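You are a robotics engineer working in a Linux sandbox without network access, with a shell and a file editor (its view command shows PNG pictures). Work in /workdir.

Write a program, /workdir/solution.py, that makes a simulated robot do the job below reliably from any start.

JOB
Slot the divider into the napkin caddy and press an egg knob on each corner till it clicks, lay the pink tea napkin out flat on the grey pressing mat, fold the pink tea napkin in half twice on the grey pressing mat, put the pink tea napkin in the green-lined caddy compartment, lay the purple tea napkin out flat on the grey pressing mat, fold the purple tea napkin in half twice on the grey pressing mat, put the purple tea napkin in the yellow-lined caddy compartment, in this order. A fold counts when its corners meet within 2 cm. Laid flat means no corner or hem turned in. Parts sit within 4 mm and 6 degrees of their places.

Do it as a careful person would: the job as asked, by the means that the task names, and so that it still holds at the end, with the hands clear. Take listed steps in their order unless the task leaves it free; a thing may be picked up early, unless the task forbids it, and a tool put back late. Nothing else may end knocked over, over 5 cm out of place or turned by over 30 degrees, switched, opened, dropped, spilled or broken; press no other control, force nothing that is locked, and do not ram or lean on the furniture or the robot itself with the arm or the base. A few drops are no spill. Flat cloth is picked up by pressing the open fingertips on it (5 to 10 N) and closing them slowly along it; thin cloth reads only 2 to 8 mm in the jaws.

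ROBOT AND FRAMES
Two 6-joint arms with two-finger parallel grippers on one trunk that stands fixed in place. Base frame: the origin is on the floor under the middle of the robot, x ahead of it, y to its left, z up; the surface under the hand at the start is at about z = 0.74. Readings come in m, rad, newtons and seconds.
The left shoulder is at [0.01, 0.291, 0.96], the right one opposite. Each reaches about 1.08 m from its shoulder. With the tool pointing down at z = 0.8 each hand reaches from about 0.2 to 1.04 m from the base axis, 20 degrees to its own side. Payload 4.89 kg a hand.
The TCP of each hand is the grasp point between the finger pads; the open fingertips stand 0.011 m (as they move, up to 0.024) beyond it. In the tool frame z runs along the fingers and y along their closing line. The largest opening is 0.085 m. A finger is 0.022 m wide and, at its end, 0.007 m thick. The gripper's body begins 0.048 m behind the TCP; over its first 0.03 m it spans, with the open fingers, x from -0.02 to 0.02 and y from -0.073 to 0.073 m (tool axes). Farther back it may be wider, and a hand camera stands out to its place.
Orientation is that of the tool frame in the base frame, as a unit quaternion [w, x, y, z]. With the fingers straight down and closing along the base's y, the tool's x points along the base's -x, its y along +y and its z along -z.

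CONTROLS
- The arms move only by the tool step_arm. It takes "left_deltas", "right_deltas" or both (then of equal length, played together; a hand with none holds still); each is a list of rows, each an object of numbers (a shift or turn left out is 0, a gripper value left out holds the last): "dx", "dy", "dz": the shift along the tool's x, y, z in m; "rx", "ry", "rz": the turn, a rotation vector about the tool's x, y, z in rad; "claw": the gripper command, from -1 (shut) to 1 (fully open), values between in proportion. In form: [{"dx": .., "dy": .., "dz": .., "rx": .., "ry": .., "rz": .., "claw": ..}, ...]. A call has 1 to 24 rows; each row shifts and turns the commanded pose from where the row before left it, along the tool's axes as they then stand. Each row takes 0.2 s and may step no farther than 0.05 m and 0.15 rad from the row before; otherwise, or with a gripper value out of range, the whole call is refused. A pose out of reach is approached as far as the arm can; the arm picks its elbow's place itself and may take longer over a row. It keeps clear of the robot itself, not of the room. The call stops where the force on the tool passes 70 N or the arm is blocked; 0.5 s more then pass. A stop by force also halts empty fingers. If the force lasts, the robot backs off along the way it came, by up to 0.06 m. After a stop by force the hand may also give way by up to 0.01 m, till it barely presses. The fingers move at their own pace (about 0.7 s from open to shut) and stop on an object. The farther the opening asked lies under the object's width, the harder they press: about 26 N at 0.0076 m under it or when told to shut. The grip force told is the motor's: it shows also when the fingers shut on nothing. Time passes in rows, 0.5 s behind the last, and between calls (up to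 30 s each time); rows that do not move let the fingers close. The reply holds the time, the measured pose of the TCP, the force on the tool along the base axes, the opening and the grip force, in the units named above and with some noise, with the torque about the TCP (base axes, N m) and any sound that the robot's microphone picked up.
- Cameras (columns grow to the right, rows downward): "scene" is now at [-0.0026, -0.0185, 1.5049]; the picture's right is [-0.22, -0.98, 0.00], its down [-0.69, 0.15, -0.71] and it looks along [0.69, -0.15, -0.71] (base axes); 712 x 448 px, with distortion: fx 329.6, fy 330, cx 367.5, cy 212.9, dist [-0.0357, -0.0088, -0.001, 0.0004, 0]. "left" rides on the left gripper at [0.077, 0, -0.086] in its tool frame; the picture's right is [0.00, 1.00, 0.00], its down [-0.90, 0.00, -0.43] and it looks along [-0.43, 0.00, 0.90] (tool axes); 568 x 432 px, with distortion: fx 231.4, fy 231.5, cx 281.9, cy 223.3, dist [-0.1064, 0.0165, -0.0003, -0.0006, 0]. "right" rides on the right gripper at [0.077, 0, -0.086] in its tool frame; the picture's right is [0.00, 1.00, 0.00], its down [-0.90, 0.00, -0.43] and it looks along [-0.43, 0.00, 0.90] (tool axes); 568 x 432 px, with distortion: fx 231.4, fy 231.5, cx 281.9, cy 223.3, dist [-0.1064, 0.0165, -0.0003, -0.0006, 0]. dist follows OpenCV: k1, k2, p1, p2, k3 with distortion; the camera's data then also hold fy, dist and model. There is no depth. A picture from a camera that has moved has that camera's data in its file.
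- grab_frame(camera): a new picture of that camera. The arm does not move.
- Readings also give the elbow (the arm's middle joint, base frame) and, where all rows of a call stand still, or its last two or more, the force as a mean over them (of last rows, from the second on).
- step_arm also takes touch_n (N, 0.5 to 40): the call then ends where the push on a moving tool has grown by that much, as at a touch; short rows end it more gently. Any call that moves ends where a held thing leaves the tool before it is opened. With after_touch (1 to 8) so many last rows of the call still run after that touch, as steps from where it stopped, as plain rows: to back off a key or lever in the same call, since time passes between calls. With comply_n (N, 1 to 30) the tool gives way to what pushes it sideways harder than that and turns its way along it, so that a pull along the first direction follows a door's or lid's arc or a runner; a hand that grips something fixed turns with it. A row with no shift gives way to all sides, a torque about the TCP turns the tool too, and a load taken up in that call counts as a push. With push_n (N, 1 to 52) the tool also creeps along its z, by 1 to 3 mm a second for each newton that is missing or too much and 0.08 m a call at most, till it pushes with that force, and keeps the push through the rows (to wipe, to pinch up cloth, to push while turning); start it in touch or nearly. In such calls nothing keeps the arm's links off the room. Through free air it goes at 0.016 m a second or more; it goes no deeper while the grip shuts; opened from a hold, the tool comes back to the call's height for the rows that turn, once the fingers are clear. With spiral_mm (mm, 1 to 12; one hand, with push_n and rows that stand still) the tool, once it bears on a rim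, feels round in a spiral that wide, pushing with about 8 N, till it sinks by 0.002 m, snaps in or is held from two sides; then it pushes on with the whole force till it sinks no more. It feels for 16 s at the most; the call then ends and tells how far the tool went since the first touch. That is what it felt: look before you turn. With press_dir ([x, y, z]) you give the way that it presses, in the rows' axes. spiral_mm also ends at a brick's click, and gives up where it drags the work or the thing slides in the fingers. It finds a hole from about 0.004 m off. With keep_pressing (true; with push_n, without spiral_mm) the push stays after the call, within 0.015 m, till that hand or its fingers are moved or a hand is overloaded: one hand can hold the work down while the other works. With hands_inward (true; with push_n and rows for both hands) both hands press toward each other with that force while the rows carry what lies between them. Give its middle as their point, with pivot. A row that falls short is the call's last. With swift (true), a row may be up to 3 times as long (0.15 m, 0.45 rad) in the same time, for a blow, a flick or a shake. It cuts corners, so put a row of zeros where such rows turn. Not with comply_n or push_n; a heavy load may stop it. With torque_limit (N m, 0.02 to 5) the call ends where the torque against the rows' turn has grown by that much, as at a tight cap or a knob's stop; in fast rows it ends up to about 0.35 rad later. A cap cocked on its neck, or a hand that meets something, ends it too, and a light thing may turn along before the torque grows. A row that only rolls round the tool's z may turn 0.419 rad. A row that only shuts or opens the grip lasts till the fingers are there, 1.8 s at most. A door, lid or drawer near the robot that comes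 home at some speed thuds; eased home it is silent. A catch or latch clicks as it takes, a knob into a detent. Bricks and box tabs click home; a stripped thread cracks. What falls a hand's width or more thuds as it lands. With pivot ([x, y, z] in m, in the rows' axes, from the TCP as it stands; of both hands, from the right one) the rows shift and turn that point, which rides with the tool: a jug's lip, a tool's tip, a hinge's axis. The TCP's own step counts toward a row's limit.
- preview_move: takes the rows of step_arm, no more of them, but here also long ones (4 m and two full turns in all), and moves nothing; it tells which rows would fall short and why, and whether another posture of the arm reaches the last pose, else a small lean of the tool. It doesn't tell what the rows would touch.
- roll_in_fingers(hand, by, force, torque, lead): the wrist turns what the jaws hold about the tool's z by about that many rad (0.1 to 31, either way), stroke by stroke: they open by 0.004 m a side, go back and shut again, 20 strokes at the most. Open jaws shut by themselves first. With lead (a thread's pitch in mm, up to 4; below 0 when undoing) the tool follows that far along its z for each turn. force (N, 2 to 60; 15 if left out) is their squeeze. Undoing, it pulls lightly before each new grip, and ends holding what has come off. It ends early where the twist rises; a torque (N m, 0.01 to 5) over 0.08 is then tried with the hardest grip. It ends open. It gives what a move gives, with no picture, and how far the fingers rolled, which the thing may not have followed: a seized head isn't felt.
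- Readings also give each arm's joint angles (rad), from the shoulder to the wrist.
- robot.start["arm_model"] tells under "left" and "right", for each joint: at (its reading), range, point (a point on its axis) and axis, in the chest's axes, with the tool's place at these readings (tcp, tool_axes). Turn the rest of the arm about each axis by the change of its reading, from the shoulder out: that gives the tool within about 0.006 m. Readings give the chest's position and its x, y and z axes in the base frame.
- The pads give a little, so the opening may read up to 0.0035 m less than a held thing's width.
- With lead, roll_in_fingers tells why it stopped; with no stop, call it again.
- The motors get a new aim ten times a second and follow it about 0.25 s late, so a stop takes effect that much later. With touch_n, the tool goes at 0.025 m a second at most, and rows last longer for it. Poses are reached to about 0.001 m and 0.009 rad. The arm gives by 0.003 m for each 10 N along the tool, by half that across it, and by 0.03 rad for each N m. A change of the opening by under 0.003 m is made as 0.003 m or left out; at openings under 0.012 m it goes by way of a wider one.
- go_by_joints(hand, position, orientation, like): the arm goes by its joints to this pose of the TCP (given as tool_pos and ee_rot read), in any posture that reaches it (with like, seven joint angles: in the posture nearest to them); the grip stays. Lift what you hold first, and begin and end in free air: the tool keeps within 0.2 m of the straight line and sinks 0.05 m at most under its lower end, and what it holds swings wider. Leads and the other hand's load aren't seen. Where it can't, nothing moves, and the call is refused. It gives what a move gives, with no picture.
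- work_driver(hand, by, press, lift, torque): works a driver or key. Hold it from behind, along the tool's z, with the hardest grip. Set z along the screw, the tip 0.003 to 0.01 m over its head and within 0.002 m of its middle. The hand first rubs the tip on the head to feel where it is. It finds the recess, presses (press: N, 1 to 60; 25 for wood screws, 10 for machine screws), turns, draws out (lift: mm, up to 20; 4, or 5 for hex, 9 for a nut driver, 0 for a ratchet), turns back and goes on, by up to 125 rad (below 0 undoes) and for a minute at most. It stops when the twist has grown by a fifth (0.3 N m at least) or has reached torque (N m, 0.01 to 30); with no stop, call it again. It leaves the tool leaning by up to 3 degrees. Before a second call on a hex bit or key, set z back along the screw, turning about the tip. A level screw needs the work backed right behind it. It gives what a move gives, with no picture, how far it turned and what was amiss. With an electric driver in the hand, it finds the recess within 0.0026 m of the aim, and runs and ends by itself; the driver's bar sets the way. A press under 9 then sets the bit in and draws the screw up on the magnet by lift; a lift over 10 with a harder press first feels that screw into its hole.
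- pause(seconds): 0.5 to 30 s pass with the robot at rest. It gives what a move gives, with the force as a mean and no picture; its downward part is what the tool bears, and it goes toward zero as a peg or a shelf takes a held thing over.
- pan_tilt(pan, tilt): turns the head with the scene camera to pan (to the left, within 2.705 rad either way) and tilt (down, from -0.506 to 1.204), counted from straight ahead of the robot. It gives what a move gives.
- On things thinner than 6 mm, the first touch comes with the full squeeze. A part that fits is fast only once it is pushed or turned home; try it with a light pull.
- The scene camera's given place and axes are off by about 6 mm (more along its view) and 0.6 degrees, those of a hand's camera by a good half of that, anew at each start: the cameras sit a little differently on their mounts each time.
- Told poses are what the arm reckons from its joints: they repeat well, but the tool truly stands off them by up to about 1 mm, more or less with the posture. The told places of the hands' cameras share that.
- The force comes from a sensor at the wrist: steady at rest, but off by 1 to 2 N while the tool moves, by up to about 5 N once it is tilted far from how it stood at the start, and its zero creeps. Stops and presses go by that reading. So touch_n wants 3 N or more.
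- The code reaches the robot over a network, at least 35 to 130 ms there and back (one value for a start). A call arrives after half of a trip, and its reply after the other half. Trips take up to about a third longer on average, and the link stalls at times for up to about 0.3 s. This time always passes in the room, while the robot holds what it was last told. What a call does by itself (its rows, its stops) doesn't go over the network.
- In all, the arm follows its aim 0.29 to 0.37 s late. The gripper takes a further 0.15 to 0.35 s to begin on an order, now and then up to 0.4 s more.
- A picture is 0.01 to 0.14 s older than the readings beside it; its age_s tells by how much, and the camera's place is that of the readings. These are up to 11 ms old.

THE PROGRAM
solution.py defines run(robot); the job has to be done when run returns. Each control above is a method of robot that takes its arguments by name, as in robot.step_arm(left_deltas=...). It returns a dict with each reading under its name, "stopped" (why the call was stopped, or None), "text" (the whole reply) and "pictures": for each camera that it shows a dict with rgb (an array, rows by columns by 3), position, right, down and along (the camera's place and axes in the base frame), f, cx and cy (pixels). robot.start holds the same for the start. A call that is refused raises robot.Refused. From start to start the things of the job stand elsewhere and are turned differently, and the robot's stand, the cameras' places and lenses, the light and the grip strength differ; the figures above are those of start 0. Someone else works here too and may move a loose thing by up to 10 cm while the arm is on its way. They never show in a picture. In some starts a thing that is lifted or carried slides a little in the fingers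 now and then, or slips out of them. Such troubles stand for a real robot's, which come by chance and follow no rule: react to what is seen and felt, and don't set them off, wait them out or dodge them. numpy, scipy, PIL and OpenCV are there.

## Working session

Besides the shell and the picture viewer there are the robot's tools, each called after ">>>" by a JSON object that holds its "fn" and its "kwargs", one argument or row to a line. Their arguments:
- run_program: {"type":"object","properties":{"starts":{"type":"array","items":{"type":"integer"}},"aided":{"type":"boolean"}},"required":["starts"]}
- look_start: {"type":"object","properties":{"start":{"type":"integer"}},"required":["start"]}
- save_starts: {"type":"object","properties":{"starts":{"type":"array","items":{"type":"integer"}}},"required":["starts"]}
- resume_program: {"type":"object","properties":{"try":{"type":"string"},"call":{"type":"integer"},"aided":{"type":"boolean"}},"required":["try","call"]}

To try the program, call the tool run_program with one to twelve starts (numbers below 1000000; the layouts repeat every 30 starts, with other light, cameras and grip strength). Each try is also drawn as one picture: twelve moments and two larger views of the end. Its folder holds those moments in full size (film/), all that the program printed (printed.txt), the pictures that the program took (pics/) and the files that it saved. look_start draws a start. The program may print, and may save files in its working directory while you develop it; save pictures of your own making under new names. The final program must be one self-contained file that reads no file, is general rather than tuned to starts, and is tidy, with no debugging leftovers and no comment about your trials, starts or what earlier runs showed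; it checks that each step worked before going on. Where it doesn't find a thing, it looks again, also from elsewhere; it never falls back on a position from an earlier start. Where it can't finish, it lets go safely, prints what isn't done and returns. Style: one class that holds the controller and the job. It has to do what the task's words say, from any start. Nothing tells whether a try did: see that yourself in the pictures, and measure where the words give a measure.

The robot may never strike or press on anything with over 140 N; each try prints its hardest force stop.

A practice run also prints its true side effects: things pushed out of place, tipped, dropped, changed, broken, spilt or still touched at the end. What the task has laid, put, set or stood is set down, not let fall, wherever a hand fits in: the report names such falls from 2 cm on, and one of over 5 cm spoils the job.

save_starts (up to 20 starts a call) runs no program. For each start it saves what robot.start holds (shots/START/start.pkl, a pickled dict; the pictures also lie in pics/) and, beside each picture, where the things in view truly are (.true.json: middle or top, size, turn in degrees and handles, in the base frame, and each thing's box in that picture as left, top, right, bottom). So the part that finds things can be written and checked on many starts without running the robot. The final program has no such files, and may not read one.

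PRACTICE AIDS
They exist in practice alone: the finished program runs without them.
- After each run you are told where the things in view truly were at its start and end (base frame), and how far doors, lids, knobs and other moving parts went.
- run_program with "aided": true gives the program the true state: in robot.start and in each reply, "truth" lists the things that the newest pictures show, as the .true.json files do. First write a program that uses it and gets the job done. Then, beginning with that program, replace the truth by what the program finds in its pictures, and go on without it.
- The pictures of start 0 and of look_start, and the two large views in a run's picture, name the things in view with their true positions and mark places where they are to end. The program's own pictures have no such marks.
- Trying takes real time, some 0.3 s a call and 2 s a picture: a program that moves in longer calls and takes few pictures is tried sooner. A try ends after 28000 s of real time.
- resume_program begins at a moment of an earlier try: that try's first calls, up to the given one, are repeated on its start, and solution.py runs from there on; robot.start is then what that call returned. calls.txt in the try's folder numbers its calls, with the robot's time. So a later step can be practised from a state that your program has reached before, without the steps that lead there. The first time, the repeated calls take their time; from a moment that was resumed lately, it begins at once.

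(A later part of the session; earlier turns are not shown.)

```bash
cd /workdir && cat src/50_cloth.py src/60_flatten.py src/70_fold.py src/99_run.py
```

```text
    # ------------------------------------------------------- seeing napkins

    @staticmethod
    def dyed(view, colour, glare=True):
        """Where a map shows a napkin's colour, which pales where the picture is overexposed."""
        (tint, warmth), light = np.moveaxis(view["chroma"], -1, 0), view["rgb"].max(axis=-1)
        cloth = (tint > np.where(glare & (light > 240), -0.08, 0.19)) & (light > 45) & view["seen"]
        return cloth & ((tint - warmth > 0.33) == (colour == "purple"))

    def napkin_patch(self, view, colour):
        """The part of a map that a napkin covers, or None."""
        sure = self.dyed(view, colour, glare=False) & self.inside(view, self.table, -0.025)
        patches = self.blobs(view, self.dyed(view, colour) & self.inside(view, self.table, -0.005), 0.002, 0.003)
        return max(patches, key=lambda patch: sure[patch].sum(), default=None)

    def napkin_outline(self, picture, colour):
        """A napkin's outline in a picture, anticlockwise, and whether all of it is in view; or None."""
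        view = self.table_view(picture, cell=0.004)
        sure = self.dyed(view, colour, glare=False) & self.inside(view, self.table, -0.01)
        patches = self.blobs(view, sure, 0.003, 0.012)
        if not patches:
            return None
        view = self.overhead(picture, view["xy"][patches[0]].mean(axis=0), 0.33, MAT_Z, 0.001)
        patch = self.napkin_patch(view, colour)
        if patch is None:
            return None
        patch = patch.astype(np.uint8)
        contour = cv2.findContours(patch, cv2.RETR_EXTERNAL, cv2.CHAIN_APPROX_NONE)[0][0][::-1, 0]
        whole = view["seen"][cv2.dilate(patch, np.ones((7, 7), np.uint8)) > 0].all()
        return view["xy"][contour[:, 1], contour[:, 0]], whole

    def see_napkin(self, colour, near):
        """A napkin's whole outline from above."""
        def guesses():
            yield near
            for picture in self.views_of_table():
                found = self.napkin_outline(picture, colour)
                yield found and self.box(found[0])[0]

        for guess in guesses():
            for height in () if guess is None else (0.42, 0.5, 0.58):
                hand = "left" if guess[1] > -0.05 else "right"
                self.park([other for other in HANDS if other != hand])
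                found = self.napkin_outline(self.look(hand, guess, height, self.outward(hand, guess)), colour)
                if found is None:
                    break
                if found[1]:
                    return found[0]
                guess = self.box(found[0])[0]
        raise self.Stuck(f"the {colour} napkin was not found")

    def vertices(self, outline):
        """Indices of the outline's points at which its convex hull bends."""
        kept = list(np.sort(cv2.convexHull(outline.astype(np.float32), returnPoints=False)[:, 0]))
        while len(kept) > 3:
            points = outline[kept]
            before, chords = np.roll(points, 1, axis=0), np.roll(points, -1, axis=0) - np.roll(points, 1, axis=0)
            bulges = [abs((point - start) @ self.across(self.unit(chord)))
                      for point, start, chord in zip(points, before, chords)]
            if min(bulges) > 0.007:
                break
            del kept[int(np.argmin(bulges))]
        return kept

    def inner_angle(self, outline, index):
        """The outline's angle at a point, between its courses a little way off on either side."""
        near, far = (np.take(outline, index + np.array([steps, -steps]), axis=0, mode="wrap") for steps in (10, 45))
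        ahead, back = far - near
        return (self.bearing(back) - self.bearing(ahead)) % (2 * np.pi)

    def brim(self, outline, point, normal):
        """The point, moved along a normal to the outline's outermost place across a finger's width."""
        offsets = outline - point
        near = offsets[(np.abs(offsets @ self.across(normal)) < 0.011) & (np.abs(offsets @ normal) < 0.025)]
        return point + normal * (np.percentile(near @ normal, 80) if len(near) else 0.0)

    # ----------------------------------------------------- handling napkins

    def tipped(self, place, z, yaw, lean=0.0, roll=0.0):
        """The pose with the shut fingertips at a place."""
        pose = self.posed(place, z, yaw, lean, roll)
        pose[:3] -= self.rotation(yaw, lean, roll).apply([0, 0, TIP])
        return pose

    def reaching(self, hand, place, z, yaw, lean=0.0, roll=0.0):
        """The same, tipped outward as far as reach needs."""
        way = self.heading(self.outward(hand, place) - yaw)
        for tilt in np.arange(0.0, 0.9, 0.04):
            pose = self.tipped(place, z, yaw, *([lean, roll] + tilt * way))
            if self.reachable(hand, pose):
                break
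        return self.within_reach(hand, pose)

    def fingertips(self, hand):
        return self.pose[hand][:3] + self.rotation(*self.pose[hand][3:]).apply([0, 0, TIP])

    def floor(self, place):
        return MAT_Z if self.on_mat(place) else TABLE_Z

    def near_edge(self):
        return np.sort(self.table[:, 0])[:2].mean()

    def holding(self, hands):
        return all(self.opening(hand) > 0.0005 for hand in hands)

    def bite_pose(self, grip, bite, width):
        """The pose in which the jaws, open by width, straddle a hem: the inner finger stays on one spot
        of the cloth, and the hand rolls so that the outer finger bears on the table."""
        point, normal, yaw, lean = grip
        roll = -bite.roll * np.sign(self.across(self.heading(yaw)) @ normal)
        place = point - (bite.width - bite.gap - width / 2) * normal
        return self.tipped(place, self.floor(point) + FINGER_HALF * abs(np.sin(lean)), yaw, lean, roll)

    def hovers(self, grips, bite):
        return {hand: self.raised(self.bite_pose(grip, bite, bite.width), bite.hover) for hand, grip in grips.items()}

    def can_bite(self, grips, bite):
        ends = {hand: self.bite_pose(grip, bite, 0.0) for hand, grip in grips.items()}
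        if not all(self.reachable(hand, self.raised(pose, dz)) for hand, pose in ends.items() for dz in (-0.01, 0.04)):
            return False
        paths = self.routes(self.hovers(grips, bite), 0.84)
        return self.passable({hand: path + [ends[hand]] for hand, path in paths.items()})

    def plough(self, grips, bite):
        """Press the open fingertips down across a hem and shut them along it; True if every hand got cloth."""
        if not self.travel(self.hovers(grips, bite), bite.width, 0.84):
            return False
        self.move({hand: [self.raised(self.bite_pose(grip, bite, bite.width), 0.001)]
                   for hand, grip in grips.items()}, step=0.015)
        self.move({hand: [self.pose[hand]] for hand in grips}, rest=2, push_n=bite.force)
        for width, rest in ((0.55 * bite.width, 1), (0.0, 3)):
            poses = {hand: self.bite_pose(grip, bite, width) for hand, grip in grips.items()}
            for hand in grips:
                poses[hand][2] = self.pose[hand][2]
            self.move({hand: [pose] for hand, pose in poses.items()}, width, rest=rest, push_n=bite.force)
        self.move({hand: [self.raised(self.bite_pose(grip, bite, 0.0), 0.012)] for hand, grip in grips.items()},
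                  step=0.01)
        return self.holding(grips)

    def hold(self, hands):
        """The middle between the fingertips, and each hand's offset from it and attitude."""
        middle = np.mean([self.fingertips(hand)[:2] for hand in hands], axis=0)
        return middle, {hand: (self.fingertips(hand)[:2] - middle, self.pose[hand][3:].copy()) for hand in hands}

    def held_pose(self, hand, hold, x, y, rise, turn, tilt=0.0):
        """A hand's pose with the hold's middle at a place over the mat, turned, and tipped toward +x."""
        offset, (yaw, *slant) = hold[hand]
        place = self.placed(np.array([x, y, turn]), offset)
        return self.reaching(hand, place, MAT_Z + rise, yaw + turn, *(slant + tilt * self.heading(-yaw - turn)))

    def carry(self, hold, track, step=0.045, rest=0):
        """Take a hold through waypoints; True if every hand still has cloth."""
        paths = {hand: [self.held_pose(hand, hold, *point) for point in track] for hand in hold}
        return self.move(paths, step=step, rest=rest) and self.holding(hold)

    def hang_at_edge(self, middle, hold, length, y, turn):
        """Lift the cloth till it hangs free, and let it down in front of the table."""
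        front = self.near_edge() - (0.05 if len(hold) > 1 and length < NAPKIN else 0.07)
        halfway = 0.65 * middle + 0.35 * np.array([front, y])
        return (self.carry(hold, [(*middle, 0.05, 0.0), (*halfway, length + 0.03, turn / 2)])
                and self.carry(hold, [(front, y, length + 0.02, turn), (front, y, DRAG_RISE, turn)], rest=1))

    def release(self, hands, width=0.016):
        """Open a little and draw the fingers off the cloth along their length."""
        self.set_jaws(hands, width)
        back = {hand: self.pose[hand] - np.append(self.aim[hand][1].apply([0, 0, 0.04]), [0, 0, 0]) for hand in hands}
        self.move({hand: [self.within_reach(hand, pose)] for hand, pose in back.items()}, step=0.02)

    # ----------------------------------------------------------- flattening

    @staticmethod
    def spread(outline):
        """The outline's area as a share of the whole napkin's."""
        return cv2.contourArea(outline.astype(np.float32)) / NAPKIN ** 2

    def lies_flat(self, outline):
        centre, half, bearing = self.box(outline)
        corners = self.placed(np.array([*centre, bearing]), half * [[1, 1], [1, -1], [-1, -1], [-1, 1]])
        missing = np.linalg.norm(outline[:, None] - corners, axis=2).min(axis=0)
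        return self.spread(outline) > 0.94 and missing.max() < 0.018

    def hem_runs(self, outline):
        """The sides of the outline's hull as (worth, start, end, whole). A whole hem is long, straight
        and has square corners; else the sides at the tail are best, since it hung lowest and is a corner."""
        kept, runs = self.vertices(outline), []
        for ends in zip(kept, np.roll(kept, -1)):
            start, end = outline[list(ends)]
            length, normal = np.linalg.norm(end - start), -self.across(self.unit(end - start))
            stretch = np.roll(outline, -ends[0], axis=0)[:(ends[1] - ends[0]) % len(outline)]
            hollow = np.percentile((start - stretch) @ normal, 80)
            squares = sum(abs(self.inner_angle(outline, index) - np.pi / 2) < 0.4 for index in ends)
            at_tail = min(start[0], end[0]) < outline[:, 0].min() + 0.025
            if 0.24 < length < 0.32 and hollow < 0.014 and squares and self.spread(outline) > 0.42:
                runs.append((0.3 + length + 0.05 * squares - 2 * hollow, start, end, True))
            elif length > 0.085 and (normal[0] < -0.4 or at_tail) and length < 0.32:
                worth = min(length, 0.17) + 0.05 * at_tail - 0.08 * normal[0] + 0.02 * squares - 2 * hollow
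                runs.append((worth, start, end, False))
        return runs

    def pair_grips(self, outline, left, right, normal, bite):
        """Grips for both hands near two points of a hem, with the cameras
        outboard where the wrists allow it, and leaning as room and reach need; None if there are none."""
        along = self.wrap(self.bearing(right - left) + np.pi / 2)
        holds = {}
        for hand, point in zip(HANDS, (left, right)):
            yaw = along - SIDE[hand] * np.pi / 2
            inboard = abs(yaw - self.outward(hand, point)) > 2.85
            holds[hand] = (self.brim(outline, point, normal), yaw + inboard * SIDE[hand] * np.pi, 1 - 2 * inboard)
        for leans in LEANS:
            grips = {hand: (point, normal, yaw, sign * lean)
                     for (hand, (point, yaw, sign)), lean in zip(holds.items(), leans)}
            if self.can_bite(grips, bite):
                return grips
        return None

    def hem_plans(self, outline):
        """Two-handed grips on the outline, the most promising first, as (grips, turn, whole)."""
        plans = []
        for worth, start, end, whole in self.hem_runs(outline):
            along = self.unit(end - start)
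            normal, inset = -self.across(along), np.clip((np.linalg.norm(end - start) - 0.09) / 3, 0.013, 0.04)
            first, second = start + inset * along, end - inset * along
            for left, right, facing, cost in ((second, first, 0.0, 0.0), (first, second, np.pi, 0.04 * whole)):
                turn = self.wrap(facing - self.bearing(normal))
                if abs(turn) < 1.85:
                    plans.append((worth - cost - 0.005 * abs(turn), left, right, normal, turn, whole))
        for _, left, right, normal, turn, whole in sorted(plans, key=lambda plan: -plan[0]):
            grips = self.pair_grips(outline, left, right, normal, HEM_BITE)
            if grips:
                yield grips, turn, whole

    def tip_plans(self, outline, laid):
        """One-handed grips beside the outline's tips: the tail first if it was laid, else the farthest out."""
        def worth(index):
            stands_out = np.linalg.norm(outline[index] - outline.mean(axis=0))
            return -outline[index, 0] if laid else stands_out - 0.03 * self.inner_angle(outline, index)

        for index in sorted(self.vertices(outline), key=worth, reverse=True):
            for way in (1, -1):
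                behind, point, ahead = np.take(outline, index + 35 * way + np.array([-15, 0, 15]), axis=0, mode="wrap")
                normal = -self.across(self.unit(ahead - behind))
                hand = "left" if point[1] > -0.05 else "right"
                plane = self.outward(hand, point)
                yaw = plane + self.wrap(self.bearing(normal) + np.pi / 2 - plane, np.pi)
                for lean in (0.0, 0.15, 0.3) if point[0] > self.near_edge() + 0.025 else ():
                    grips = {hand: (self.brim(outline, point, normal), normal, yaw, lean)}
                    if self.can_bite(grips, HEAP_BITE):
                        yield grips, 0.0, False
                        break

    def lay(self, hands, turn, whole):
        """Draw the hanging cloth over the table's edge onto the mat, which irons out what trails."""
        middle, hold = self.hold(hands)
        length, y = (NAPKIN - 0.02 if whole else 0.39), self.mat[1]
        if len(hands) == 1:
            y += np.clip(SIDE[hands[0]] * 0.1 - y, -0.06, 0.06)
        x = self.mat[0] + (0.12 if whole else 0.14 if len(hands) > 1 else 0.19)
        if self.hang_at_edge(middle, hold, length, y, turn):
            self.carry(hold, [(x - 0.12, y, DRAG_RISE, turn), (x - 0.02, y, 0.03, turn), (x, y, 0.01, turn)], 0.04, 1)
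        self.release(hands)

    def flatten(self, colour):
        """Lay the napkin out again and again, each time by the best hem that shows; returns its flat outline."""
        near, laid, missed, spreads = None, False, [], []
        for _ in range(7):
            outline = self.see_napkin(colour, near)
            near = outline.mean(axis=0)
            if self.lies_flat(outline):
                return outline
            self.park()
            stalled = len(spreads) > 2 and max(*spreads[-2:], self.spread(outline)) < min(spreads[-3] + 0.05, 0.8)
            plans = chain(self.hem_plans(outline) if laid and not stalled else (), self.tip_plans(outline, laid))
            for grips, turn, whole in plans:
                places = np.array([grip[0] for grip in grips.values()])
                if not any(np.linalg.norm(places.mean(axis=0) - place) < 0.012 for place in missed):
                    break
            else:
                break
            draw(self, colour, outline, grips, turn, whole)
            if self.plough(grips, HEM_BITE if len(grips) > 1 else HEAP_BITE):
                self.lay(list(grips), turn, whole)
                near, laid, missed = self.mat[:2], True, []
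                spreads = [] if stalled else spreads + [self.spread(outline)]
            else:
                missed.append(places.mean(axis=0))
                self.release(list(grips))
        raise self.Stuck(f"the {colour} napkin does not lie flat")

    # -------------------------------------------------------------- folding

    def side(self, outline, toward):
        """The outward normal of the outline's side that faces a bearing, and that side's two
        corners, the left one first as seen from outside."""
        normal = self.heading(toward + self.wrap(self.box(outline)[2] - toward, np.pi / 2))
        corners = [outline[np.argmax(outline @ (normal + way * self.across(normal)))] for way in (-1, 1)]
        return normal, np.array(corners)

    def trailing_corners(self, colour, near):
        """The left and right corner of the edge that lies nearest to the robot, from the hands' cameras."""
        corners = []
        for hand in HANDS:
            view = self.overhead(self.shoot(hand), near, 0.22, MAT_Z, 0.001)
            patch = self.napkin_patch(view, colour)
            if patch is None:
                return None
            points = view["xy"][patch]
            points = points[points[:, 0] < points[:, 0].min() + 0.06]
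            corners.append(points[np.argmax(points @ [-1, SIDE[hand]])])
        return np.array(corners)

    def fold(self, colour, outline, second):
        """Take one side with both hands, lay the other half down ahead of it and bring the held side
        back onto the trailing one, corners on corners. False if the cloth was missed or lost."""
        bite = DOUBLE_BITE if second else HEM_BITE
        normal, corners = self.side(outline, np.pi / 2 if second else np.pi)
        along = self.unit(corners[1] - corners[0])
        insets = (0.014, 0.036) if second else (0.045, 0.045)
        self.park()
        turn = self.wrap(np.pi / 2 - self.bearing(-along))
        grips = self.pair_grips(outline, corners[0] + insets[0] * along, corners[1] - insets[1] * along, normal, bite)
        draw(self, colour, outline, grips, 'fold', second)
        if grips is None:
            return False
        if not self.plough(grips, bite):
            self.release(HANDS)
            return False
        middle, hold = self.hold(HANDS)
        held = self.placed(np.array([0, 0, turn]), corners - middle)
        inset = bite.width - bite.gap
        length = NAPKIN - inset
        radius = NAPKIN / 2 - inset - 0.003
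        x, y = self.mat[:2] + ([-0.12, 0] if second else [-0.16, 0])
        track = [(x + length - 0.035, y, DRAG_RISE, turn), (x + NAPKIN / 2 + 0.005, y, radius, turn)]
        lower = None
        if self.hang_at_edge(middle, hold, length, y, turn) and self.carry(hold, track, 0.03, 2):
            lower = self.trailing_corners(colour, (x, y))
            log('lower', lower, 'expected', x, y, 'held', held); truth(self)
        if lower is not None:
            swing = self.wrap(self.bearing(lower[0] - lower[1]) - np.pi / 2)
            weights = np.array([0.0, 1.0] if second else [0.5, 0.5])
            goal = weights @ (lower - self.placed(np.array([0, 0, swing]), held))
            back = self.heading(swing)
            arc = [(*(goal + radius * (1 - np.sin(angle)) * back), max(radius * np.cos(angle), 0.011), turn + swing,
                    0.5 * angle * second) for angle in np.linspace(0, np.pi / 2, 5)]
            self.carry(hold, arc, 0.025, 2)
            self.shoot('right'); truth(self)
        self.release(HANDS)
        return lower is not None

    # -------------------------------------------------------------- stowing

    def stow(self, colour, outline, sign):
        """Take the folded napkin by its spine and draw it over the caddy's wall into a compartment."""
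        normal, corners = self.side(outline, 0.0)
        centre = self.placed(self.caddy, [sign * COMPARTMENT, 0.0])
        inward = self.wrap(self.caddy[2], np.pi) - np.pi / 2
        turn = self.wrap(inward - self.bearing(normal))
        grips = {"right": (self.brim(outline, corners.mean(axis=0), normal), normal, self.bearing(normal) + np.pi / 2, 0.0)}
        draw(self, colour, outline, grips, 'stow')
        self.park(["left"])
        if not self.plough(grips, DOUBLE_BITE):
            self.release(["right"])
            return False
        middle, hold = self.hold(["right"])
        way = self.heading(inward)
        track = [(*middle, 0.05, 0.0), (*(middle - 0.03 * normal), 0.17, 0.0), (*(centre - 0.135 * way), 0.17, turn),
                 (*(centre - 0.125 * way), 0.13, turn), (*(centre - 0.06 * way), 0.085, turn), (*(centre + 0.03 * way), 0.05, turn),
                 (*(centre + 0.055 * way), 0.016, turn)]
        self.carry(hold, track[:3], 0.03, 1); self.shoot('scene'); truth(self)
        self.carry(hold, track[3:], 0.025, 1)
        self.release(["right"])
        return True


def run(robot):
    Job(robot).run()
```

```bash
cd /workdir && cat dev.py dbg.py e19.py e20.py sum.sh grips.py off2.py fake.py; ls; ls runs | tail -20
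```

```text
import time
np.set_printoptions(precision=4, suppress=True, linewidth=170)
_log=open('log.txt','w')
def log(*a): print(*a,file=_log,flush=True)
class Spy:
    def __init__(s, robot):
        s.r=robot; s.start=robot.start; s.Refused=robot.Refused; s.truth=robot.start.get('truth'); s.t0=time.time(); s.quiet=False
        if 'left_tool_pos' not in s.start: s.start=robot.pause(seconds=0.5)
    def __getattr__(s, n):
        f=getattr(s.r,n)
        def g(**k):
            L=f(**k)
            if n=='grab_frame': s.truth=L.get('truth')
            if n=='step_arm' and not s.quiet:
                used=[h for h in HANDS if h+'_deltas' in k]
                extra=[l.replace('the force on the tool changed by as much as was asked','TOUCH').split('; the commanded')[0][:120] for l in L['text'].split('\n') if not l.startswith(('left_','right_','chest','head','clock','left joints allow','right joints allow'))]
                log('  . t=%.1f/%.0f n%d'%(L['clock'],time.time()-s.t0,len(k[used[0]+'_deltas'])),*['%s %.4f %.4f %.4f f%+.1f%+.1f%+.1f o%.1f g%.0f'%(h[0],*L[h+'_tool_pos'],*L[h+'_ft_force'],1000*L[h+'_opening'],L[h+'_gripper_force']) for h in used],{a:b for a,b in k.items() if 'deltas' not in a} or '',extra or '')
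            return L
        return g
    def things(s,n): return [t for t in (s.truth or []) if t['name']==n]
    def nap(s,ref=None):
        L=s.things('tea napkin')
        if ref is not None and L: L=[min(L,key=lambda t:np.linalg.norm(np.array(t['centre'][:2])-ref[:2]))]
        for n in L: log('   TRUE nap',n['centre'],n['own_corners'],n['lies_open'],n['top_z'])
        return L[0] if L else None
import pickle
_n=[0]
def draw(j,colour,outline,grips=None,*info):
    r=j.robot; pic=r.last; c=j.box(outline)[0]; v=j.overhead(pic,c,0.24,MAT_Z,0.0012)
    im=np.ascontiguousarray(np.clip(v['rgb'],0,255).astype(np.uint8)); px=lambda p:tuple(np.round((np.array(p[:2])-v['xy'][0,0])/v['cell']).astype(int).tolist())
    P=outline[j.vertices(outline)]
    for p in P: cv2.circle(im,px(p),2,(255,255,0),-1)
    L=r.things('tea napkin'); n=min(L,key=lambda t:np.linalg.norm(np.array(t['centre'][:2])-c)) if L else None
    if n:
        for p in n['own_corners']: cv2.circle(im,px(p),5,(0,255,0),1)
    for h,g in (grips or {}).items(): cv2.line(im,px(g[0]),px(g[0]-0.02*g[1]),(0,0,255) if h=='left' else (0,0,0),2)
    im=np.ascontiguousarray(im.transpose(1,0,2)[::-1,::-1]); _n[0]+=1
    cv2.putText(im,'%.2f/%s'%(j.spread(outline),n and n['lies_open']),(290,14),0,0.5,(255,255,255),1)
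    cv2.imwrite('d%02d.png'%_n[0],im[...,::-1]); pickle.dump(dict(colour=colour,outline=outline,nap=n,mat=j.mat,pic={k:v for k,v in pic.items() if k!='tool'},mount=j.mount,grey=j.grey,table=j.table),open('d%02d.pkl'%_n[0],'wb'))
    log('DRAW',_n[0],colour,'spread %.2f'%j.spread(outline),n and (n['lies_open'],n['top_z'],n['own_corners']),{h:np.round([*g[0],*g[2:]],2).tolist() for h,g in (grips or {}).items()},info)
_shoot=Job.shoot
def _s(j,c):
    p=_shoot(j,c); j.robot.last=p; return p
Job.shoot=_s
def truth(j,tag=''):
    L=j.robot.things('tea napkin')
    if not L: return
    n=min(L,key=lambda t:np.linalg.norm(np.array(t['centre'][:2])-j.fingertips('right')[:2]) if j.height('right')<1.0 else np.linalg.norm(np.array(t['centre'][:2])-j.mat[:2])); C=np.array(n['own_corners'])
    D=lambda a,b:round(1000*np.linalg.norm(C[a]-C[b]))
    log('TRUE',tag,n['own_corners'],n['lies_open'],n['top_z'],'sides',D(0,1),D(1,2),D(2,3),D(3,0),'diag',D(0,2),D(1,3)); return C
def whole(j,colour,sign):
    o=j.flatten(colour); truth(j,'flat')
    for second in (False,True):
        j.fold(colour,o,second); o=j.see_napkin(colour,j.mat[:2]); truth(j,'fold%d'%(1+second)); log('box',2*j.box(o)[1])
    j.locate_caddy(); j.stow(colour,o,sign); o=j.see_napkin(colour,j.placed(j.caddy,[sign*COMPARTMENT,0])); draw(j,colour,o)
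def run(robot):
    r=Spy(robot); j=Job(r)
    try:
        j.survey(); j.slot_divider(); j.fit_eggs(); log('ASSEMBLED',j.reading['clock'],time.time()-r.t0); r.quiet=False
        log('CAL',repr(dict(mat=j.mat.tolist(),table=j.table.tolist(),caddy=j.caddy.tolist(),mount={k:v.tolist() for k,v in j.mount.items()},grey={k:v.tolist() for k,v in j.grey.items()})))
        whole(j,'pink',1)
    except j.Stuck as e: log('STUCK',e)
    log('END',j.reading['clock'],time.time()-r.t0)
def run(robot):
    r=Spy(robot); j=calibrated(Job(r),7)
    try:
        whole(j,'pink',1)
    except j.Stuck as e: log('STUCK',e)
    log('END',j.reading['clock'],time.time()-r.t0)
#!/bin/bash
# sum.sh NNN : key lines of each try of a run
for d in runs/$1_*; do echo == $d; grep -E "ASSEMBLED|STUCK|END|DRAW|TRUE f|^box|UNDONE" $d/log.txt | sed -E 's/ \[\[.*\]\]\)? / /; s/np\.[a-zA-Z0-9_]+//g; s/([0-9]\.[0-9]{3})[0-9]+/\1/g; s/pink |spread |left|right//g' | tr -d "'{}:," | cut -c1-130; done
import sys,re,glob
for d in sorted(glob.glob(f'runs/{sys.argv[1]}_*')):
    L=open(d+'/log.txt').read().split('\n'); print(d)
    for i,l in enumerate(L):
        if l.startswith('DRAW'):
            blk=[]
            for m in L[i+1:]:
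                if m.startswith('DRAW'): break
                blk.append(m)
            pn=[k for k,m in enumerate(blk) if "push_n" in m]
            msg=set(x for m in blk for x in re.findall(r"(?:row \d+: |blocked \(|stopped in row \d+ \(\w+ hand\): )([^;')]{5,45})",m))
            o=lambda m:'/'.join(re.findall(r' o([\d.]+)',m))
            print(' ',l.split()[1],'open',[o(blk[k]) for k in range(pn[-1],min(pn[-1]+5,len(blk))) if o(blk[k])] if pn else None,'z',re.findall(r' (0\.7\d+) f',blk[pn[0]]) if pn else '',msg or '')
# offline: replan on saved dNN.pkl states -> tmp/m.png
import sys,pickle,runpy,os,glob,numpy as np
os.makedirs('/tmp/o',exist_ok=True); files=[os.path.abspath(f) for f in sys.argv[3:]]; os.chdir('/tmp/o'); [os.remove(f) for f in glob.glob('d*')]
G=runpy.run_path('/workdir/solution.py'); Job=G['Job']
class R:
    start=pickle.load(open('/workdir/shots/0/start.pkl','rb'))
    def preview_move(s,**k): return dict(text='every row is in reach')
    def things(s,n): return [s.n] if s.n else []
for f in files:
    d=pickle.load(open(f,'rb')); r=R(); r.last=d['pic']; r.n=d['nap']; d['pic']['jaws']=.085
    j=Job(r); j.mat,j.mount,j.grey,j.table=d['mat'],d['mount'],d['grey'],d['table']; col=d.get('colour','pink')
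    o=j.napkin_outline(d['pic'],col)[0]; laid=j.on_mat(o.mean(0))
    p=(laid and next(j.hem_plans(o),None)) or next(j.tip_plans(o,laid)); G['draw'](j,col,o,p[0],p[1:],j.lies_flat(o))
os.system('python3 /workdir/mont.py /workdir/tmp/m.png %s %s d*.png'%(sys.argv[1],sys.argv[2]))
# dry run of solution.py against an ideal arm that always returns the start pictures (catches typos)
import sys, pickle, runpy, numpy as np, os
from scipy.spatial.transform import Rotation
class Fake:
    class Refused(Exception): pass
    def __init__(s,n):
        s.start=pickle.load(open(f'/workdir/shots/{n}/start.pkl','rb')); s.L=dict(s.start); s.L['stopped']=None; s.L['text']=''
    def step_arm(s,**k):
        for h in ('left','right'):
            for row in k.get(h+'_deltas',[]):
                w,x,y,z=s.L[h+'_ee_rot']; R=Rotation.from_quat([x,y,z,w]); d=[row[a] for a in ('dx','dy','dz')]; t=[row[a] for a in ('rx','ry','rz')]
                assert np.linalg.norm(d)<=0.05 and np.linalg.norm(t)<=0.15,(d,t)
                s.L[h+'_tool_pos']=(s.L[h+'_tool_pos']+R.apply(d)).tolist(); q=(R*Rotation.from_rotvec(t)).as_quat(); s.L[h+'_ee_rot']=[q[3],*q[:3]]
                if 'claw' in row: s.L[h+'_opening']=max((row['claw']+1)/2*.085,0.002)
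        return dict(s.L)
    def pause(s,**k): return dict(s.L)
    pan_tilt=pause
    def preview_move(s,**k): return dict(text="every row is in reach")
    def grab_frame(s,camera): return dict(pictures={camera:s.start['pictures']['scene']})
os.chdir('/tmp'); runpy.run_path('/workdir/solution.py')['run'](Fake(int(sys.argv[1])))
__pycache__
build.sh
cal.py
cam.py
col.py
dbg.py
dev.py
devlib.py
e1.py
e10.py
e11.py
e12.py
e13.py
e14.py
e15.py
e16.py
e17.py
e18.py
e19.py
e2.py
e20.py
e21.py
e3.py
e4.py
e5.py
e6.py
e7.py
e8.py
e9.py
fake.py
grips.py
last.sh
lg.sh
lib8.py
lib9.py
mkcal.py
mont.py
off.py
off2.py
pics
runs
shots
solution.py
src
start0
sum.sh
t1.py
t2.py
t3.py
t4.py
t5.py
tmp
truth.py
039_start7
040_start7
041_start0
041_start1
041_start13
041_start2
042_start0
042_start1
042_start13
042_start17
042_start2
042_start28
042_start4
042_start5
043_start0
043_start1
043_start13
043_start17
043_start2
043_start5
```

View /workdir/start0/pics/000_scene.png

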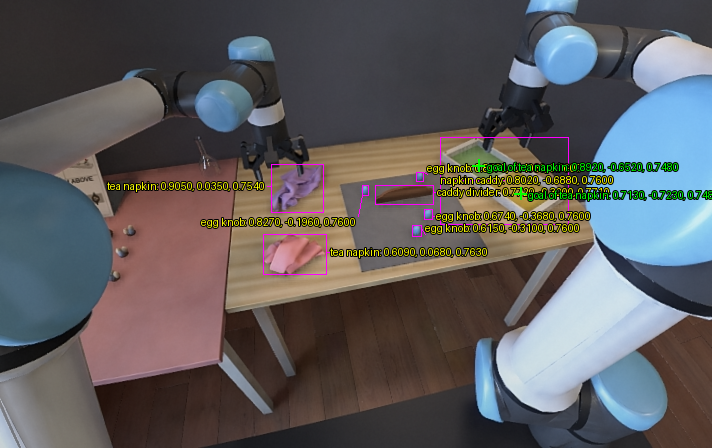

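```bash
cd /workdir && ./sum.sh 043; python3 grips.py 043; ls runs/043_start13 runs/043_start13/film; nproc; free -g
```

```text
== runs/043_start0
ASSEMBLED 229.5 210.119
DRAW 1 0.15 (0.17 0.807  [0.63 -0.01 0.44 0.0] (0.0 False)
DRAW 2 0.34 (0.34 0.775  [0.61 -0.22 -1.28 0.0]  [0.62 -0.28 1.86 0.0] (-0.291 False)
DRAW 3 0.34 (0.34 0.775  [0.69 -0.18 -2.81 0.0]  [0.62 -0.2 0.33 0.0] (1.236 False)
DRAW 4 0.34 (0.34 0.775  [0.64 -0.19 0.29 0.0] (0.0 False)
DRAW 5 0.32 (0.32 0.773  [0.69 -0.18 -2.16 0.0]  [0.62 -0.27 0.98 0.0] (0.593 False)
DRAW 6 0.31 (0.31 0.773  [0.68 -0.3 0.13 0.27]  [0.84 -0.28 0.13 -0.27] (-1.704 False)
DRAW 7 0.52 (0.52 0.778  [0.66 -0.34 -1.21 0.27]  [0.72 -0.45 1.93 0.27] (-0.362 False)
STUCK the napkin does not lie flat
END 449.1 555.295
== runs/043_start1
STUCK an egg knob did not click on
END 238.0 223.498
== runs/043_start13
ASSEMBLED 210.1 185.783
DRAW 1 0.16 (0.21 0.793  [0.6 0.27 0.79 0.0] (0.0 False)
DRAW 2 0.24 (0.24 0.791  [0.69 -0.07 -1.22 0.0]  [0.72 -0.15 1.92 0.0] (-0.353 False)
DRAW 3 0.46 (0.46 0.78  [0.7 -0.05 -2.22 0.0]  [0.64 -0.15 0.92 0.0] (0.646 False)
DRAW 4 0.66 (0.67 0.78  [0.68 -0.25 -0.06 0.0]  [0.88 -0.26 -0.06 0.0] (-1.514 True)
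DRAW 5 0.68 (0.68 0.768  [0.66 -0.05 -0.07 0.0]  [0.86 -0.07 3.07 0.0] (-1.496 True)
DRAW 6 0.96 (0.96 0.756  [0.63 -0.03 0.06 0.0]  [0.84 -0.02 0.06 0.0] (-1.628 True)
TRUE flat 0.97 0.765 sides 288 277 286 289 diag 415 390
DRAW 7 0.97 (0.97 0.765  [0.6 -0.04 -1.62 0.0]  [0.59 -0.24 1.52 0.0] (fold False)
TRUE fold1 0.48 0.771 sides 31 288 10 270 diag 270 289
box [0.305 0.157]
DRAW 8 0.48 (0.48 0.771  [0.7 -0.02 -2.97 0.15]  [0.59 -0.02 0.17 0.15] (fold True)
TRUE fold2 0.26 0.766 sides 26 12 18 6 diag 21 25
box [0.164 0.154]
DRAW 9 0.26 (0.26 0.766  [0.76 -0.15 1.44 0.0] (stow)
DRAW 10 0.25 (0.26 0.772  ()
END 555.6 821.077
== runs/043_start17
STUCK a corner of the caddy is out of reach
END 78.8 71.887
== runs/043_start2
ASSEMBLED 172.3 159.608
DRAW 1 0.18 (0.2 0.805  [0.5 0.42 0.66 0.0] (0.0 False)
DRAW 2 0.41 (0.41 0.775  [0.58 0.12 -2.4 0.0]  [0.48 0.04 0.74 0.0] (0.833 False)
DRAW 3 0.57 (0.56 0.79  [0.49 0.11 -1.57 0.0]  [0.49 0.0 1.57 0.0] (0.0 False)
DRAW 4 0.55 (0.54 0.789  [0.54 -0.04 -0.36 0.0]  [0.71 -0.11 2.78 0.0] (-1.209 False)
DRAW 5 0.56 (0.56 0.794  [0.63 0.17 -2.1 0.0]  [0.57 0.07 1.04 0.0] (0.531 False)
DRAW 6 0.53 (0.53 0.794  [0.63 0.16 -2.1 0.0]  [0.57 0.05 1.04 0.0] (0.532 False)
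DRAW 7 0.70 (0.68 0.764  [0.52 0.1 -0.08 0.0]  [0.72 0.08 3.06 0.0] (-1.492 True)
STUCK the napkin does not lie flat
END 406.5 524.407
== runs/043_start5
ASSEMBLED 208.5 188.183
DRAW 1 0.24 (0.26 0.798  [0.57 0.29 -1.31 0.0] (0.0 False)
DRAW 2 0.34 (0.33 0.783  [0.57 0.03 -1.32 0.0]  [0.59 -0.06 1.82 0.0] (-0.253 False)
DRAW 3 0.32 (0.33 0.783  [0.71 0.1 -2.82 0.0]  [0.6 0.06 0.32 0.0] (1.252 False)
DRAW 4 0.33 (0.33 0.783  [0.58 0.01 -1.6 0.0] (0.0 False)
DRAW 5 0.53 (0.53 0.769  [0.71 -0.11 -0.24 -0.15]  [0.55 -0.07 -0.24 0.15] (1.805 True)
DRAW 6 0.51 (0.51 0.767  [0.59 0.09 -0.19 0.0]  [0.75 0.06 2.95 0.0] (-1.380 True)
DRAW 7 0.49 (0.49 0.767  [0.6 0.09 -0.21 0.0]  [0.79 0.05 2.94 0.0] (-1.364 True)
STUCK the napkin does not lie flat
END 439.8 515.636
runs/043_start0
  1 open ['2.7', '2.7', '2.7', '2.7', '2.7'] z ['0.7639'] 
  2 open None z  {'the arm was blocked (arm near the other arm'}
  3 open None z  {'the arm was blocked (arm near the other arm'}
  4 open ['3.2', '3.2', '3.2', '3.2', '3.2'] z ['0.7688'] 
  5 open ['4.0/0.0', '1.3/0.0', '16.4/16.0', '16.4/16.0', '16.4'] z ['0.7699', '0.7696'] 
  6 open ['2.3/2.3', '2.3/2.1', '2.3/2.1', '2.3/2.1', '2.3/2.3'] z ['0.7716', '0.7717'] 
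  7 open ['1.7/6.3', '1.7/1.7', '1.7/1.7', '1.7/1.7', '1.7/2.1'] z ['0.7715', '0.7716'] 
runs/043_start1
runs/043_start13
  1 open ['3.5', '2.7', '2.7', '2.7', '2.7'] z ['0.7636'] 
  2 open ['1.6/1.6', '1.6/1.6', '1.6/1.6', '1.6/1.6', '1.6/1.6'] z ['0.7704', '0.7698'] 
  3 open ['1.6/2.0', '1.6/2.0', '1.6/2.0', '1.6/2.0', '1.6/2.0'] z ['0.7695', '0.7695'] 
  4 open ['1.6/2.3', '1.6/2.3', '1.6/2.3', '15.6/16.4', '15.6/16.4'] z ['0.7695', '0.7691'] {'the arm would meet the other arm'}
  5 open ['1.6/2.0', '1.6/2.0', '1.6/2.0', '1.6/2.0', '1.6/2.0'] z ['0.7694', '0.7693'] 
  6 open ['1.6/1.6', '1.6/1.6', '1.6/1.6', '1.6/1.6', '1.6/1.6'] z ['0.7694', '0.7693'] 
  7 open ['1.2/1.2', '1.2/1.2', '1.2/1.2', '1.2/1.2', '1.2/1.2'] z ['0.7694', '0.7693'] {'the held thing left the tool'}
  8 open ['2.0/2.0', '2.0/2.0', '2.0/2.0', '2.0/2.0', '2.0/2.0'] z ['0.7706', '0.7703'] 
  9 open ['2.7', '2.3', '2.3', '2.3'] z ['0.7689'] 
  10 open None z  
runs/043_start17
runs/043_start2
  1 open ['3.3', '2.6', '2.6', '2.6', '2.6'] z ['0.7638'] 
  2 open ['3.3/1.7', '1.7/1.7', '1.7/1.7', '1.7/1.7', '1.7/1.7'] z ['0.7692', '0.7690'] 
  3 open ['0.0/1.7', '0.0/1.7', '15.8/15.5', '15.8/15.5', '15.5'] z ['0.7694', '0.7689'] 
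  4 open ['2.0/1.7', '2.0/1.3', '2.0/1.3', '2.0/1.3', '2.0/1.3'] z ['0.7697', '0.7688'] 
  5 open ['0.0/0.7', '0.0/0.3', '15.8/16.5', '15.8/16.5', '16.5'] z ['0.7695', '0.7688'] {'the held thing left the tool'}
  6 open ['1.7/1.3', '1.7/0.7', '1.7/0.7', '1.7/0.7', '1.7/0.7'] z ['0.7693', '0.7690'] 
  7 open ['8.9/7.3', '2.0/5.9', '1.7/0.0', '15.5/15.8', '15.5/15.8'] z ['0.7696', '0.7689'] {'the held thing left the tool'}
runs/043_start5
  1 open ['5.3', '2.5', '2.5', '2.5', '2.5'] z ['0.7642'] 
  2 open ['1.5/0.0', '1.5/0.0', '15.5/16.0', '15.5/16.0', '16.0'] z ['0.7704', '0.7707'] {'the held thing left the tool'}
  3 open None z  {'the arm was blocked (arm near the other arm'}
  4 open ['4.7', '4.5', '4.5', '4.5', '4.5'] z ['0.7693'] 
  5 open ['0.0/0.0', '0.0/0.0', '16.0/16.0', '16.0/16.0', '16.0'] z ['0.7716', '0.7713'] {'the held thing left the tool'}
  6 open ['1.3/0.0', '1.3/0.0', '16.0/16.0', '16.0/16.0', '16.0'] z ['0.7703', '0.7702'] {'the held thing left the tool'}
  7 open ['2.0/1.5', '2.0/1.5', '1.5/1.5', '1.5/1.5', '1.5/1.5'] z ['0.7703', '0.7701'] 
runs/043_start13:
calls.txt
d01.pkl
d01.png
d02.pkl
d02.png
d03.pkl
d03.png
d04.pkl
d04.png
d05.pkl
d05.png
d06.pkl
d06.png
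d07.pkl
d07.png
d08.pkl
d08.png
d09.pkl
d09.png
d10.pkl
d10.png
film
film.png
log.txt
pics
printed.txt
solution.py

runs/043_start13/film:
00_0s.png
01_28s.png
02_60s.png
03_85s.png
04_108s.png
05_137s.png
06_189s.png
07_230s.png
08_287s.png
09_366s.png
10_506s.png
11_556s.png
2
               total        used        free      shared  buff/cache   available
Mem:               3           0           3           0           0           3
Swap:              0           0           0
```

```bash
cd /workdir && python3 mont.py tmp/m.png 5 0.8 runs/043_start13/d*.png; cat runs/043_start13/printed.txt | head -40; cat mont.py
```

```text
import sys, cv2, numpy as np
# usage: mont.py out cols scale files...
out, cols, sc = sys.argv[1], int(sys.argv[2]), float(sys.argv[3])
ims=[]
for f in sys.argv[4:]:
    crop=None
    if ':' in f:
        f,c=f.split(':'); crop=[int(x) for x in c.split(',')]
    im=cv2.imread(f)
    if crop: im=im[crop[1]:crop[3],crop[0]:crop[2]]
    im=cv2.resize(im,None,fx=sc,fy=sc,interpolation=cv2.INTER_CUBIC if sc>1 else cv2.INTER_AREA)
    cv2.putText(im,f.split('/')[-1][:-4],(4,14),0,0.5,(0,255,255),1)
    ims.append(im)
H=max(i.shape[0] for i in ims); W=max(i.shape[1] for i in ims)
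rows=(len(ims)+cols-1)//cols
M=np.zeros((H*rows,W*cols,3),np.uint8)
for k,i in enumerate(ims):
    M[k//cols*H:k//cols*H+i.shape[0],k%cols*W:k%cols*W+i.shape[1]]=i
cv2.imwrite(out,M)
```

View /workdir/tmp/m.png

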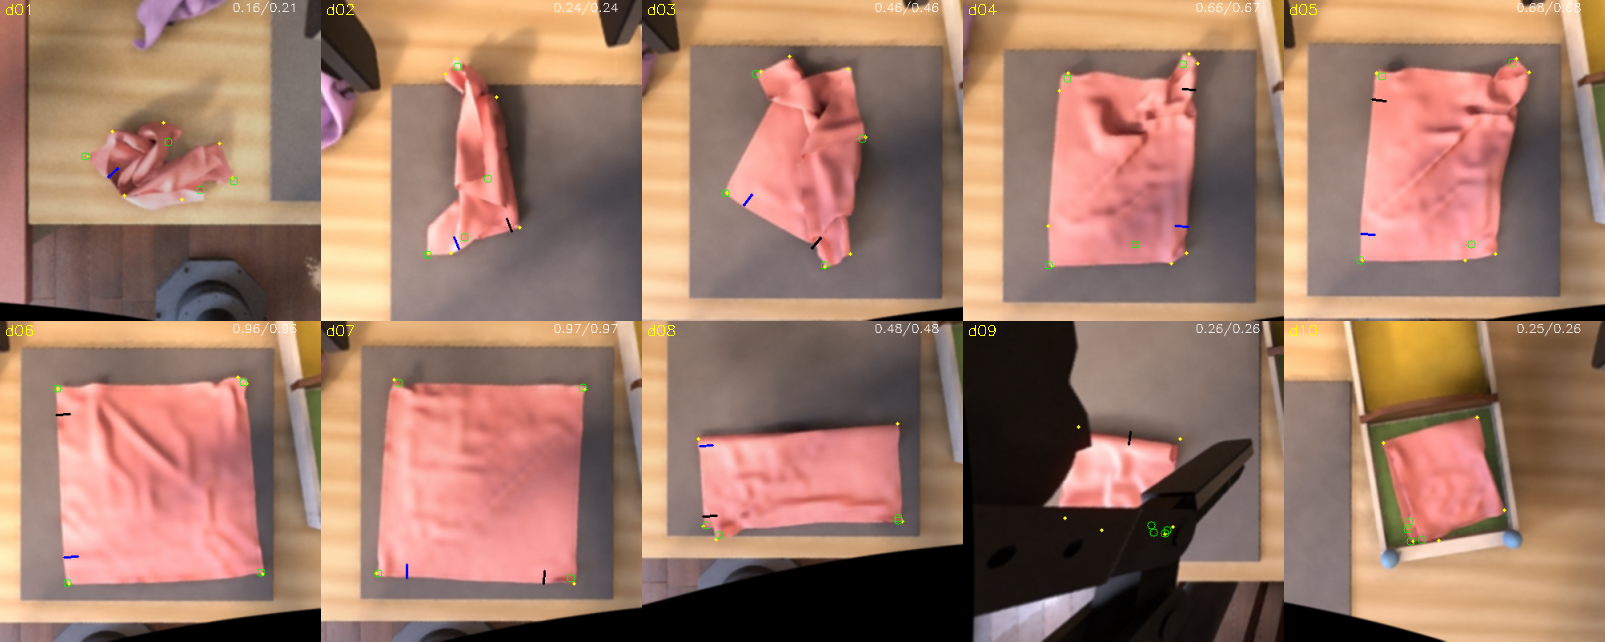

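```bash
cd /workdir && grep -nE "^egg|divider|STUCK|force|stopped|blocked" runs/043_start1/log.txt | cut -c1-260 | head -40; echo; tail -15 runs/043_start17/log.txt | cut -c1-220; cat truth.py
```

```text
15:divider [ 0.6259 -0.0574  1.2777] 0.797 caddy [ 0.7349 -0.4084  0.2204]
26:  . t=71.5/61 n1 r 0.7351 -0.4083 0.8227 f+0.0-0.4-0.6 o10.0 g38 {'touch_n': 5.0} ['stopped in row 1 (right hand): TOUCH']
41:  . t=100.0/85 n17 r 0.9489 -0.2781 0.8589 f+0.3+0.3+1.3 o24.8 g38  ['stops so far: 1, the hardest at 70 N', 'stopped in row 17 (right hand): the force on the tool passed its limit at 70 N (the readings are from after the stop)']
42:egg [ 0.4105 -0.0146] [0.0126 0.012 ] grip [-0.0001 -0.      0.0148] taken 27.0 carried 26.5 peg [ 0.9112 -0.2832] [ 0.0033 -0.0014] 0.0 0.0
47:  . t=106.0/92 n1 r 0.9112 -0.2831 0.8083 f-0.2-0.7+0.6 o24.8 g38 {'touch_n': 4.0} ['stops so far: 1, the hardest at 70 N', 'stopped in row 1 (right hand): TOUCH']
49:  . t=110.3/97 n3 r 0.9119 -0.2831 0.7963 f-2.5-1.5+3.7 o24.4 g38 {'push_n': 28.0, 'press_dir': [0.0019959880240718415, -0.004001975988144073, 0.9999900000599998], 'spiral_mm': 4} ['the right tool went since the first touch: [0.0005, 0.0001, -0.0122]', 'sto
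54:  . t=116.9/102 n1 r 0.9114 -0.2831 0.8286 f+0.2-0.5+1.9 o0.0 g30 {'touch_n': 4.0} ['stops so far: 1, the hardest at 70 N', 'stopped in row 1 (right hand): TOUCH']
64:  . t=138.0/120 n20 r 0.9549 -0.4271 0.8625 f-0.3-0.4+1.1 o23.7 g38  ['stops so far: 2, the hardest at 70 N', 'stopped in row 19 (right hand): the force on the tool passed its limit at 70 N (the readings are from after the stop)']
65:egg [0.4588 0.0784] [0.0125 0.012 ] grip [-0.0003 -0.      0.0158] taken 26.0 carried 23.5 peg [ 0.9482 -0.4475] [ 0.0022 -0.    ] 0.0 0.0
66:  . t=139.2/122 n4 r 0.9537 -0.4330 0.8546 f+0.2-0.8-1.4 o23.7 g38  ['stops so far: 3, the hardest at 70 N', 'stopped in row 3 (right hand): the force on the tool passed its limit at 70 N (the readings are from after the stop)']
73:  . t=157.8/142 n17 r 0.9661 -0.4413 0.8748 f-6.9+0.8+7.5 o24.4 g38  ['stops so far: 4, the hardest at 92 N', 'stopped in row 16 (right hand): the force on the tool passed its limit at 92 N (the readings are from after the stop)']
74:egg [ 0.5044 -0.0793] [0.0125 0.012 ] grip [ 0.0003 -0.      0.0145] taken 29.0 carried 15.5 peg [ 0.9472 -0.4471] [0.0007 0.0004] 0.0 0.0
85:  . t=184.7/165 n17 r 0.9568 -0.4324 0.8584 f+5.0-1.1-1.3 o24.4 g38  ['stops so far: 5, the hardest at 92 N', 'stopped in row 16 (right hand): the force on the tool passed its limit at 70 N (the readings are from after the stop)']
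86:egg [ 0.5033 -0.0795] [0.0124 0.0122] grip [-0.0003  0.      0.014 ] taken 31.0 carried 24.5 peg [ 0.9467 -0.4478] [ 0.     -0.0002] 0.0 0.0
97:  . t=211.1/191 n17 r 0.9554 -0.4298 0.8627 f-0.8-0.3+1.0 o23.7 g38  ['stops so far: 6, the hardest at 92 N', 'stopped in row 16 (right hand): the force on the tool passed its limit at 70 N (the readings are from after the stop)']
98:egg [ 0.53   -0.0667] [0.0125 0.0125] grip [0.0003 0.     0.0146] taken 27.0 carried 24.5 peg [ 0.9476 -0.4473] [0.0012 0.0004] 0.0 0.0
99:  . t=212.5/193 n4 r 0.9482 -0.4445 0.8388 f-17.4-0.2-0.4 o23.7 g38  ['stops so far: 7, the hardest at 92 N', 'stopped in row 4 (right hand): the force on the tool passed its limit at 70 N (the readings are from after the stop)']
106:  . t=232.3/216 n18 r 0.9569 -0.4387 0.8587 f+0.1-0.7-2.7 o23.7 g38  ['stops so far: 8, the hardest at 92 N', 'stopped in row 17 (right hand): the force on the tool passed its limit at 70 N (the readings are from after the stop)']
107:egg [ 0.4476 -0.0759] [0.0125 0.0121] grip [0.0003 0.     0.0151] taken 27.5 carried 24.5 peg [ 0.9467 -0.4477] [-0.0004  0.0001] 0.0 0.0
108:  . t=233.8/218 n5 r 0.9487 -0.4430 0.8492 f-4.2-1.3-0.5 o23.7 g38  ['stops so far: 9, the hardest at 92 N', 'stopped in row 4 (right hand): the force on the tool passed its limit at 70 N (the readings are from after the stop)']
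110:STUCK an egg knob did not click on

  . t=57.7/52 n1 r 0.6444 -0.0118 0.7966 f+0.1-0.2+0.1 o10.1 g35  
  . t=60.3/55 n10 r 0.5683 -0.3254 0.8312 f-0.1-0.3-0.4 o10.1 g36  
  . t=61.4/56 n2 r 0.5684 -0.3252 0.8312 f-0.4-0.2-0.5 o10.1 g36  
  . t=62.4/57 n2 r 0.5683 -0.3252 0.8319 f-0.4-0.7-1.0 o10.1 g36  
  . t=63.5/57 n2 r 0.5673 -0.3246 0.8315 f-0.4-0.3-0.8 o10.1 g35  
  . t=65.6/60 n1 r 0.5676 -0.3248 0.8036 f+0.5+0.0-0.9 o10.1 g36 {'touch_n': 5.0} ['stopped in row 1 (right hand): TOUCH']
  . t=67.3/61 n5 r 0.5678 -0.3248 0.8036 f-1.7+0.0+8.1 o10.1 g36 {'push_n': 8.0, 'press_dir': [-0.0014627518544531887, -0.001364701456548666, 0.9999979989714712]} 
  . t=68.5/62 n3 r 0.5680 -0.3248 0.8036 f-3.6-0.3+15.6 o10.1 g36 {'push_n': 15.0, 'press_dir': [-0.0014627518544529255, -0.0013647014565486657, 0.9999979989714711]} 
  . t=70.2/64 n1 r 0.5679 -0.3247 0.8036 f-0.3+0.0-0.1 o31.9 g0  
  . t=71.5/65 n3 r 0.5671 -0.3248 0.8478 f+0.2-0.5-0.7 o31.9 g0  
  . t=73.3/66 n6 r 0.5723 -0.2605 0.9490 f-0.2-0.8-0.1 o85.2 g0  
  . t=76.4/68 n11 r 0.6099 0.0229 0.9682 f+0.1-1.1-0.1 o85.2 g0  
  . t=78.8/71 n7 r 0.5199 0.0874 0.8180 f-0.4-0.5+0.0 o85.2 g0  
STUCK a corner of the caddy is out of reach
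END 78.8 71.88725209236145
import json, numpy as np
def things(s):
    th={}
    for c in ['scene','left','right']:
        for t in json.load(open(f'/workdir/shots/{s%30}/pics/000_{c}.true.json'))['things']:
            th[(t['name'],tuple(t.get('centre',t.get('top'))))]=t
    return lambda n:[t for (m,c),t in sorted(th.items()) if m==n]
```

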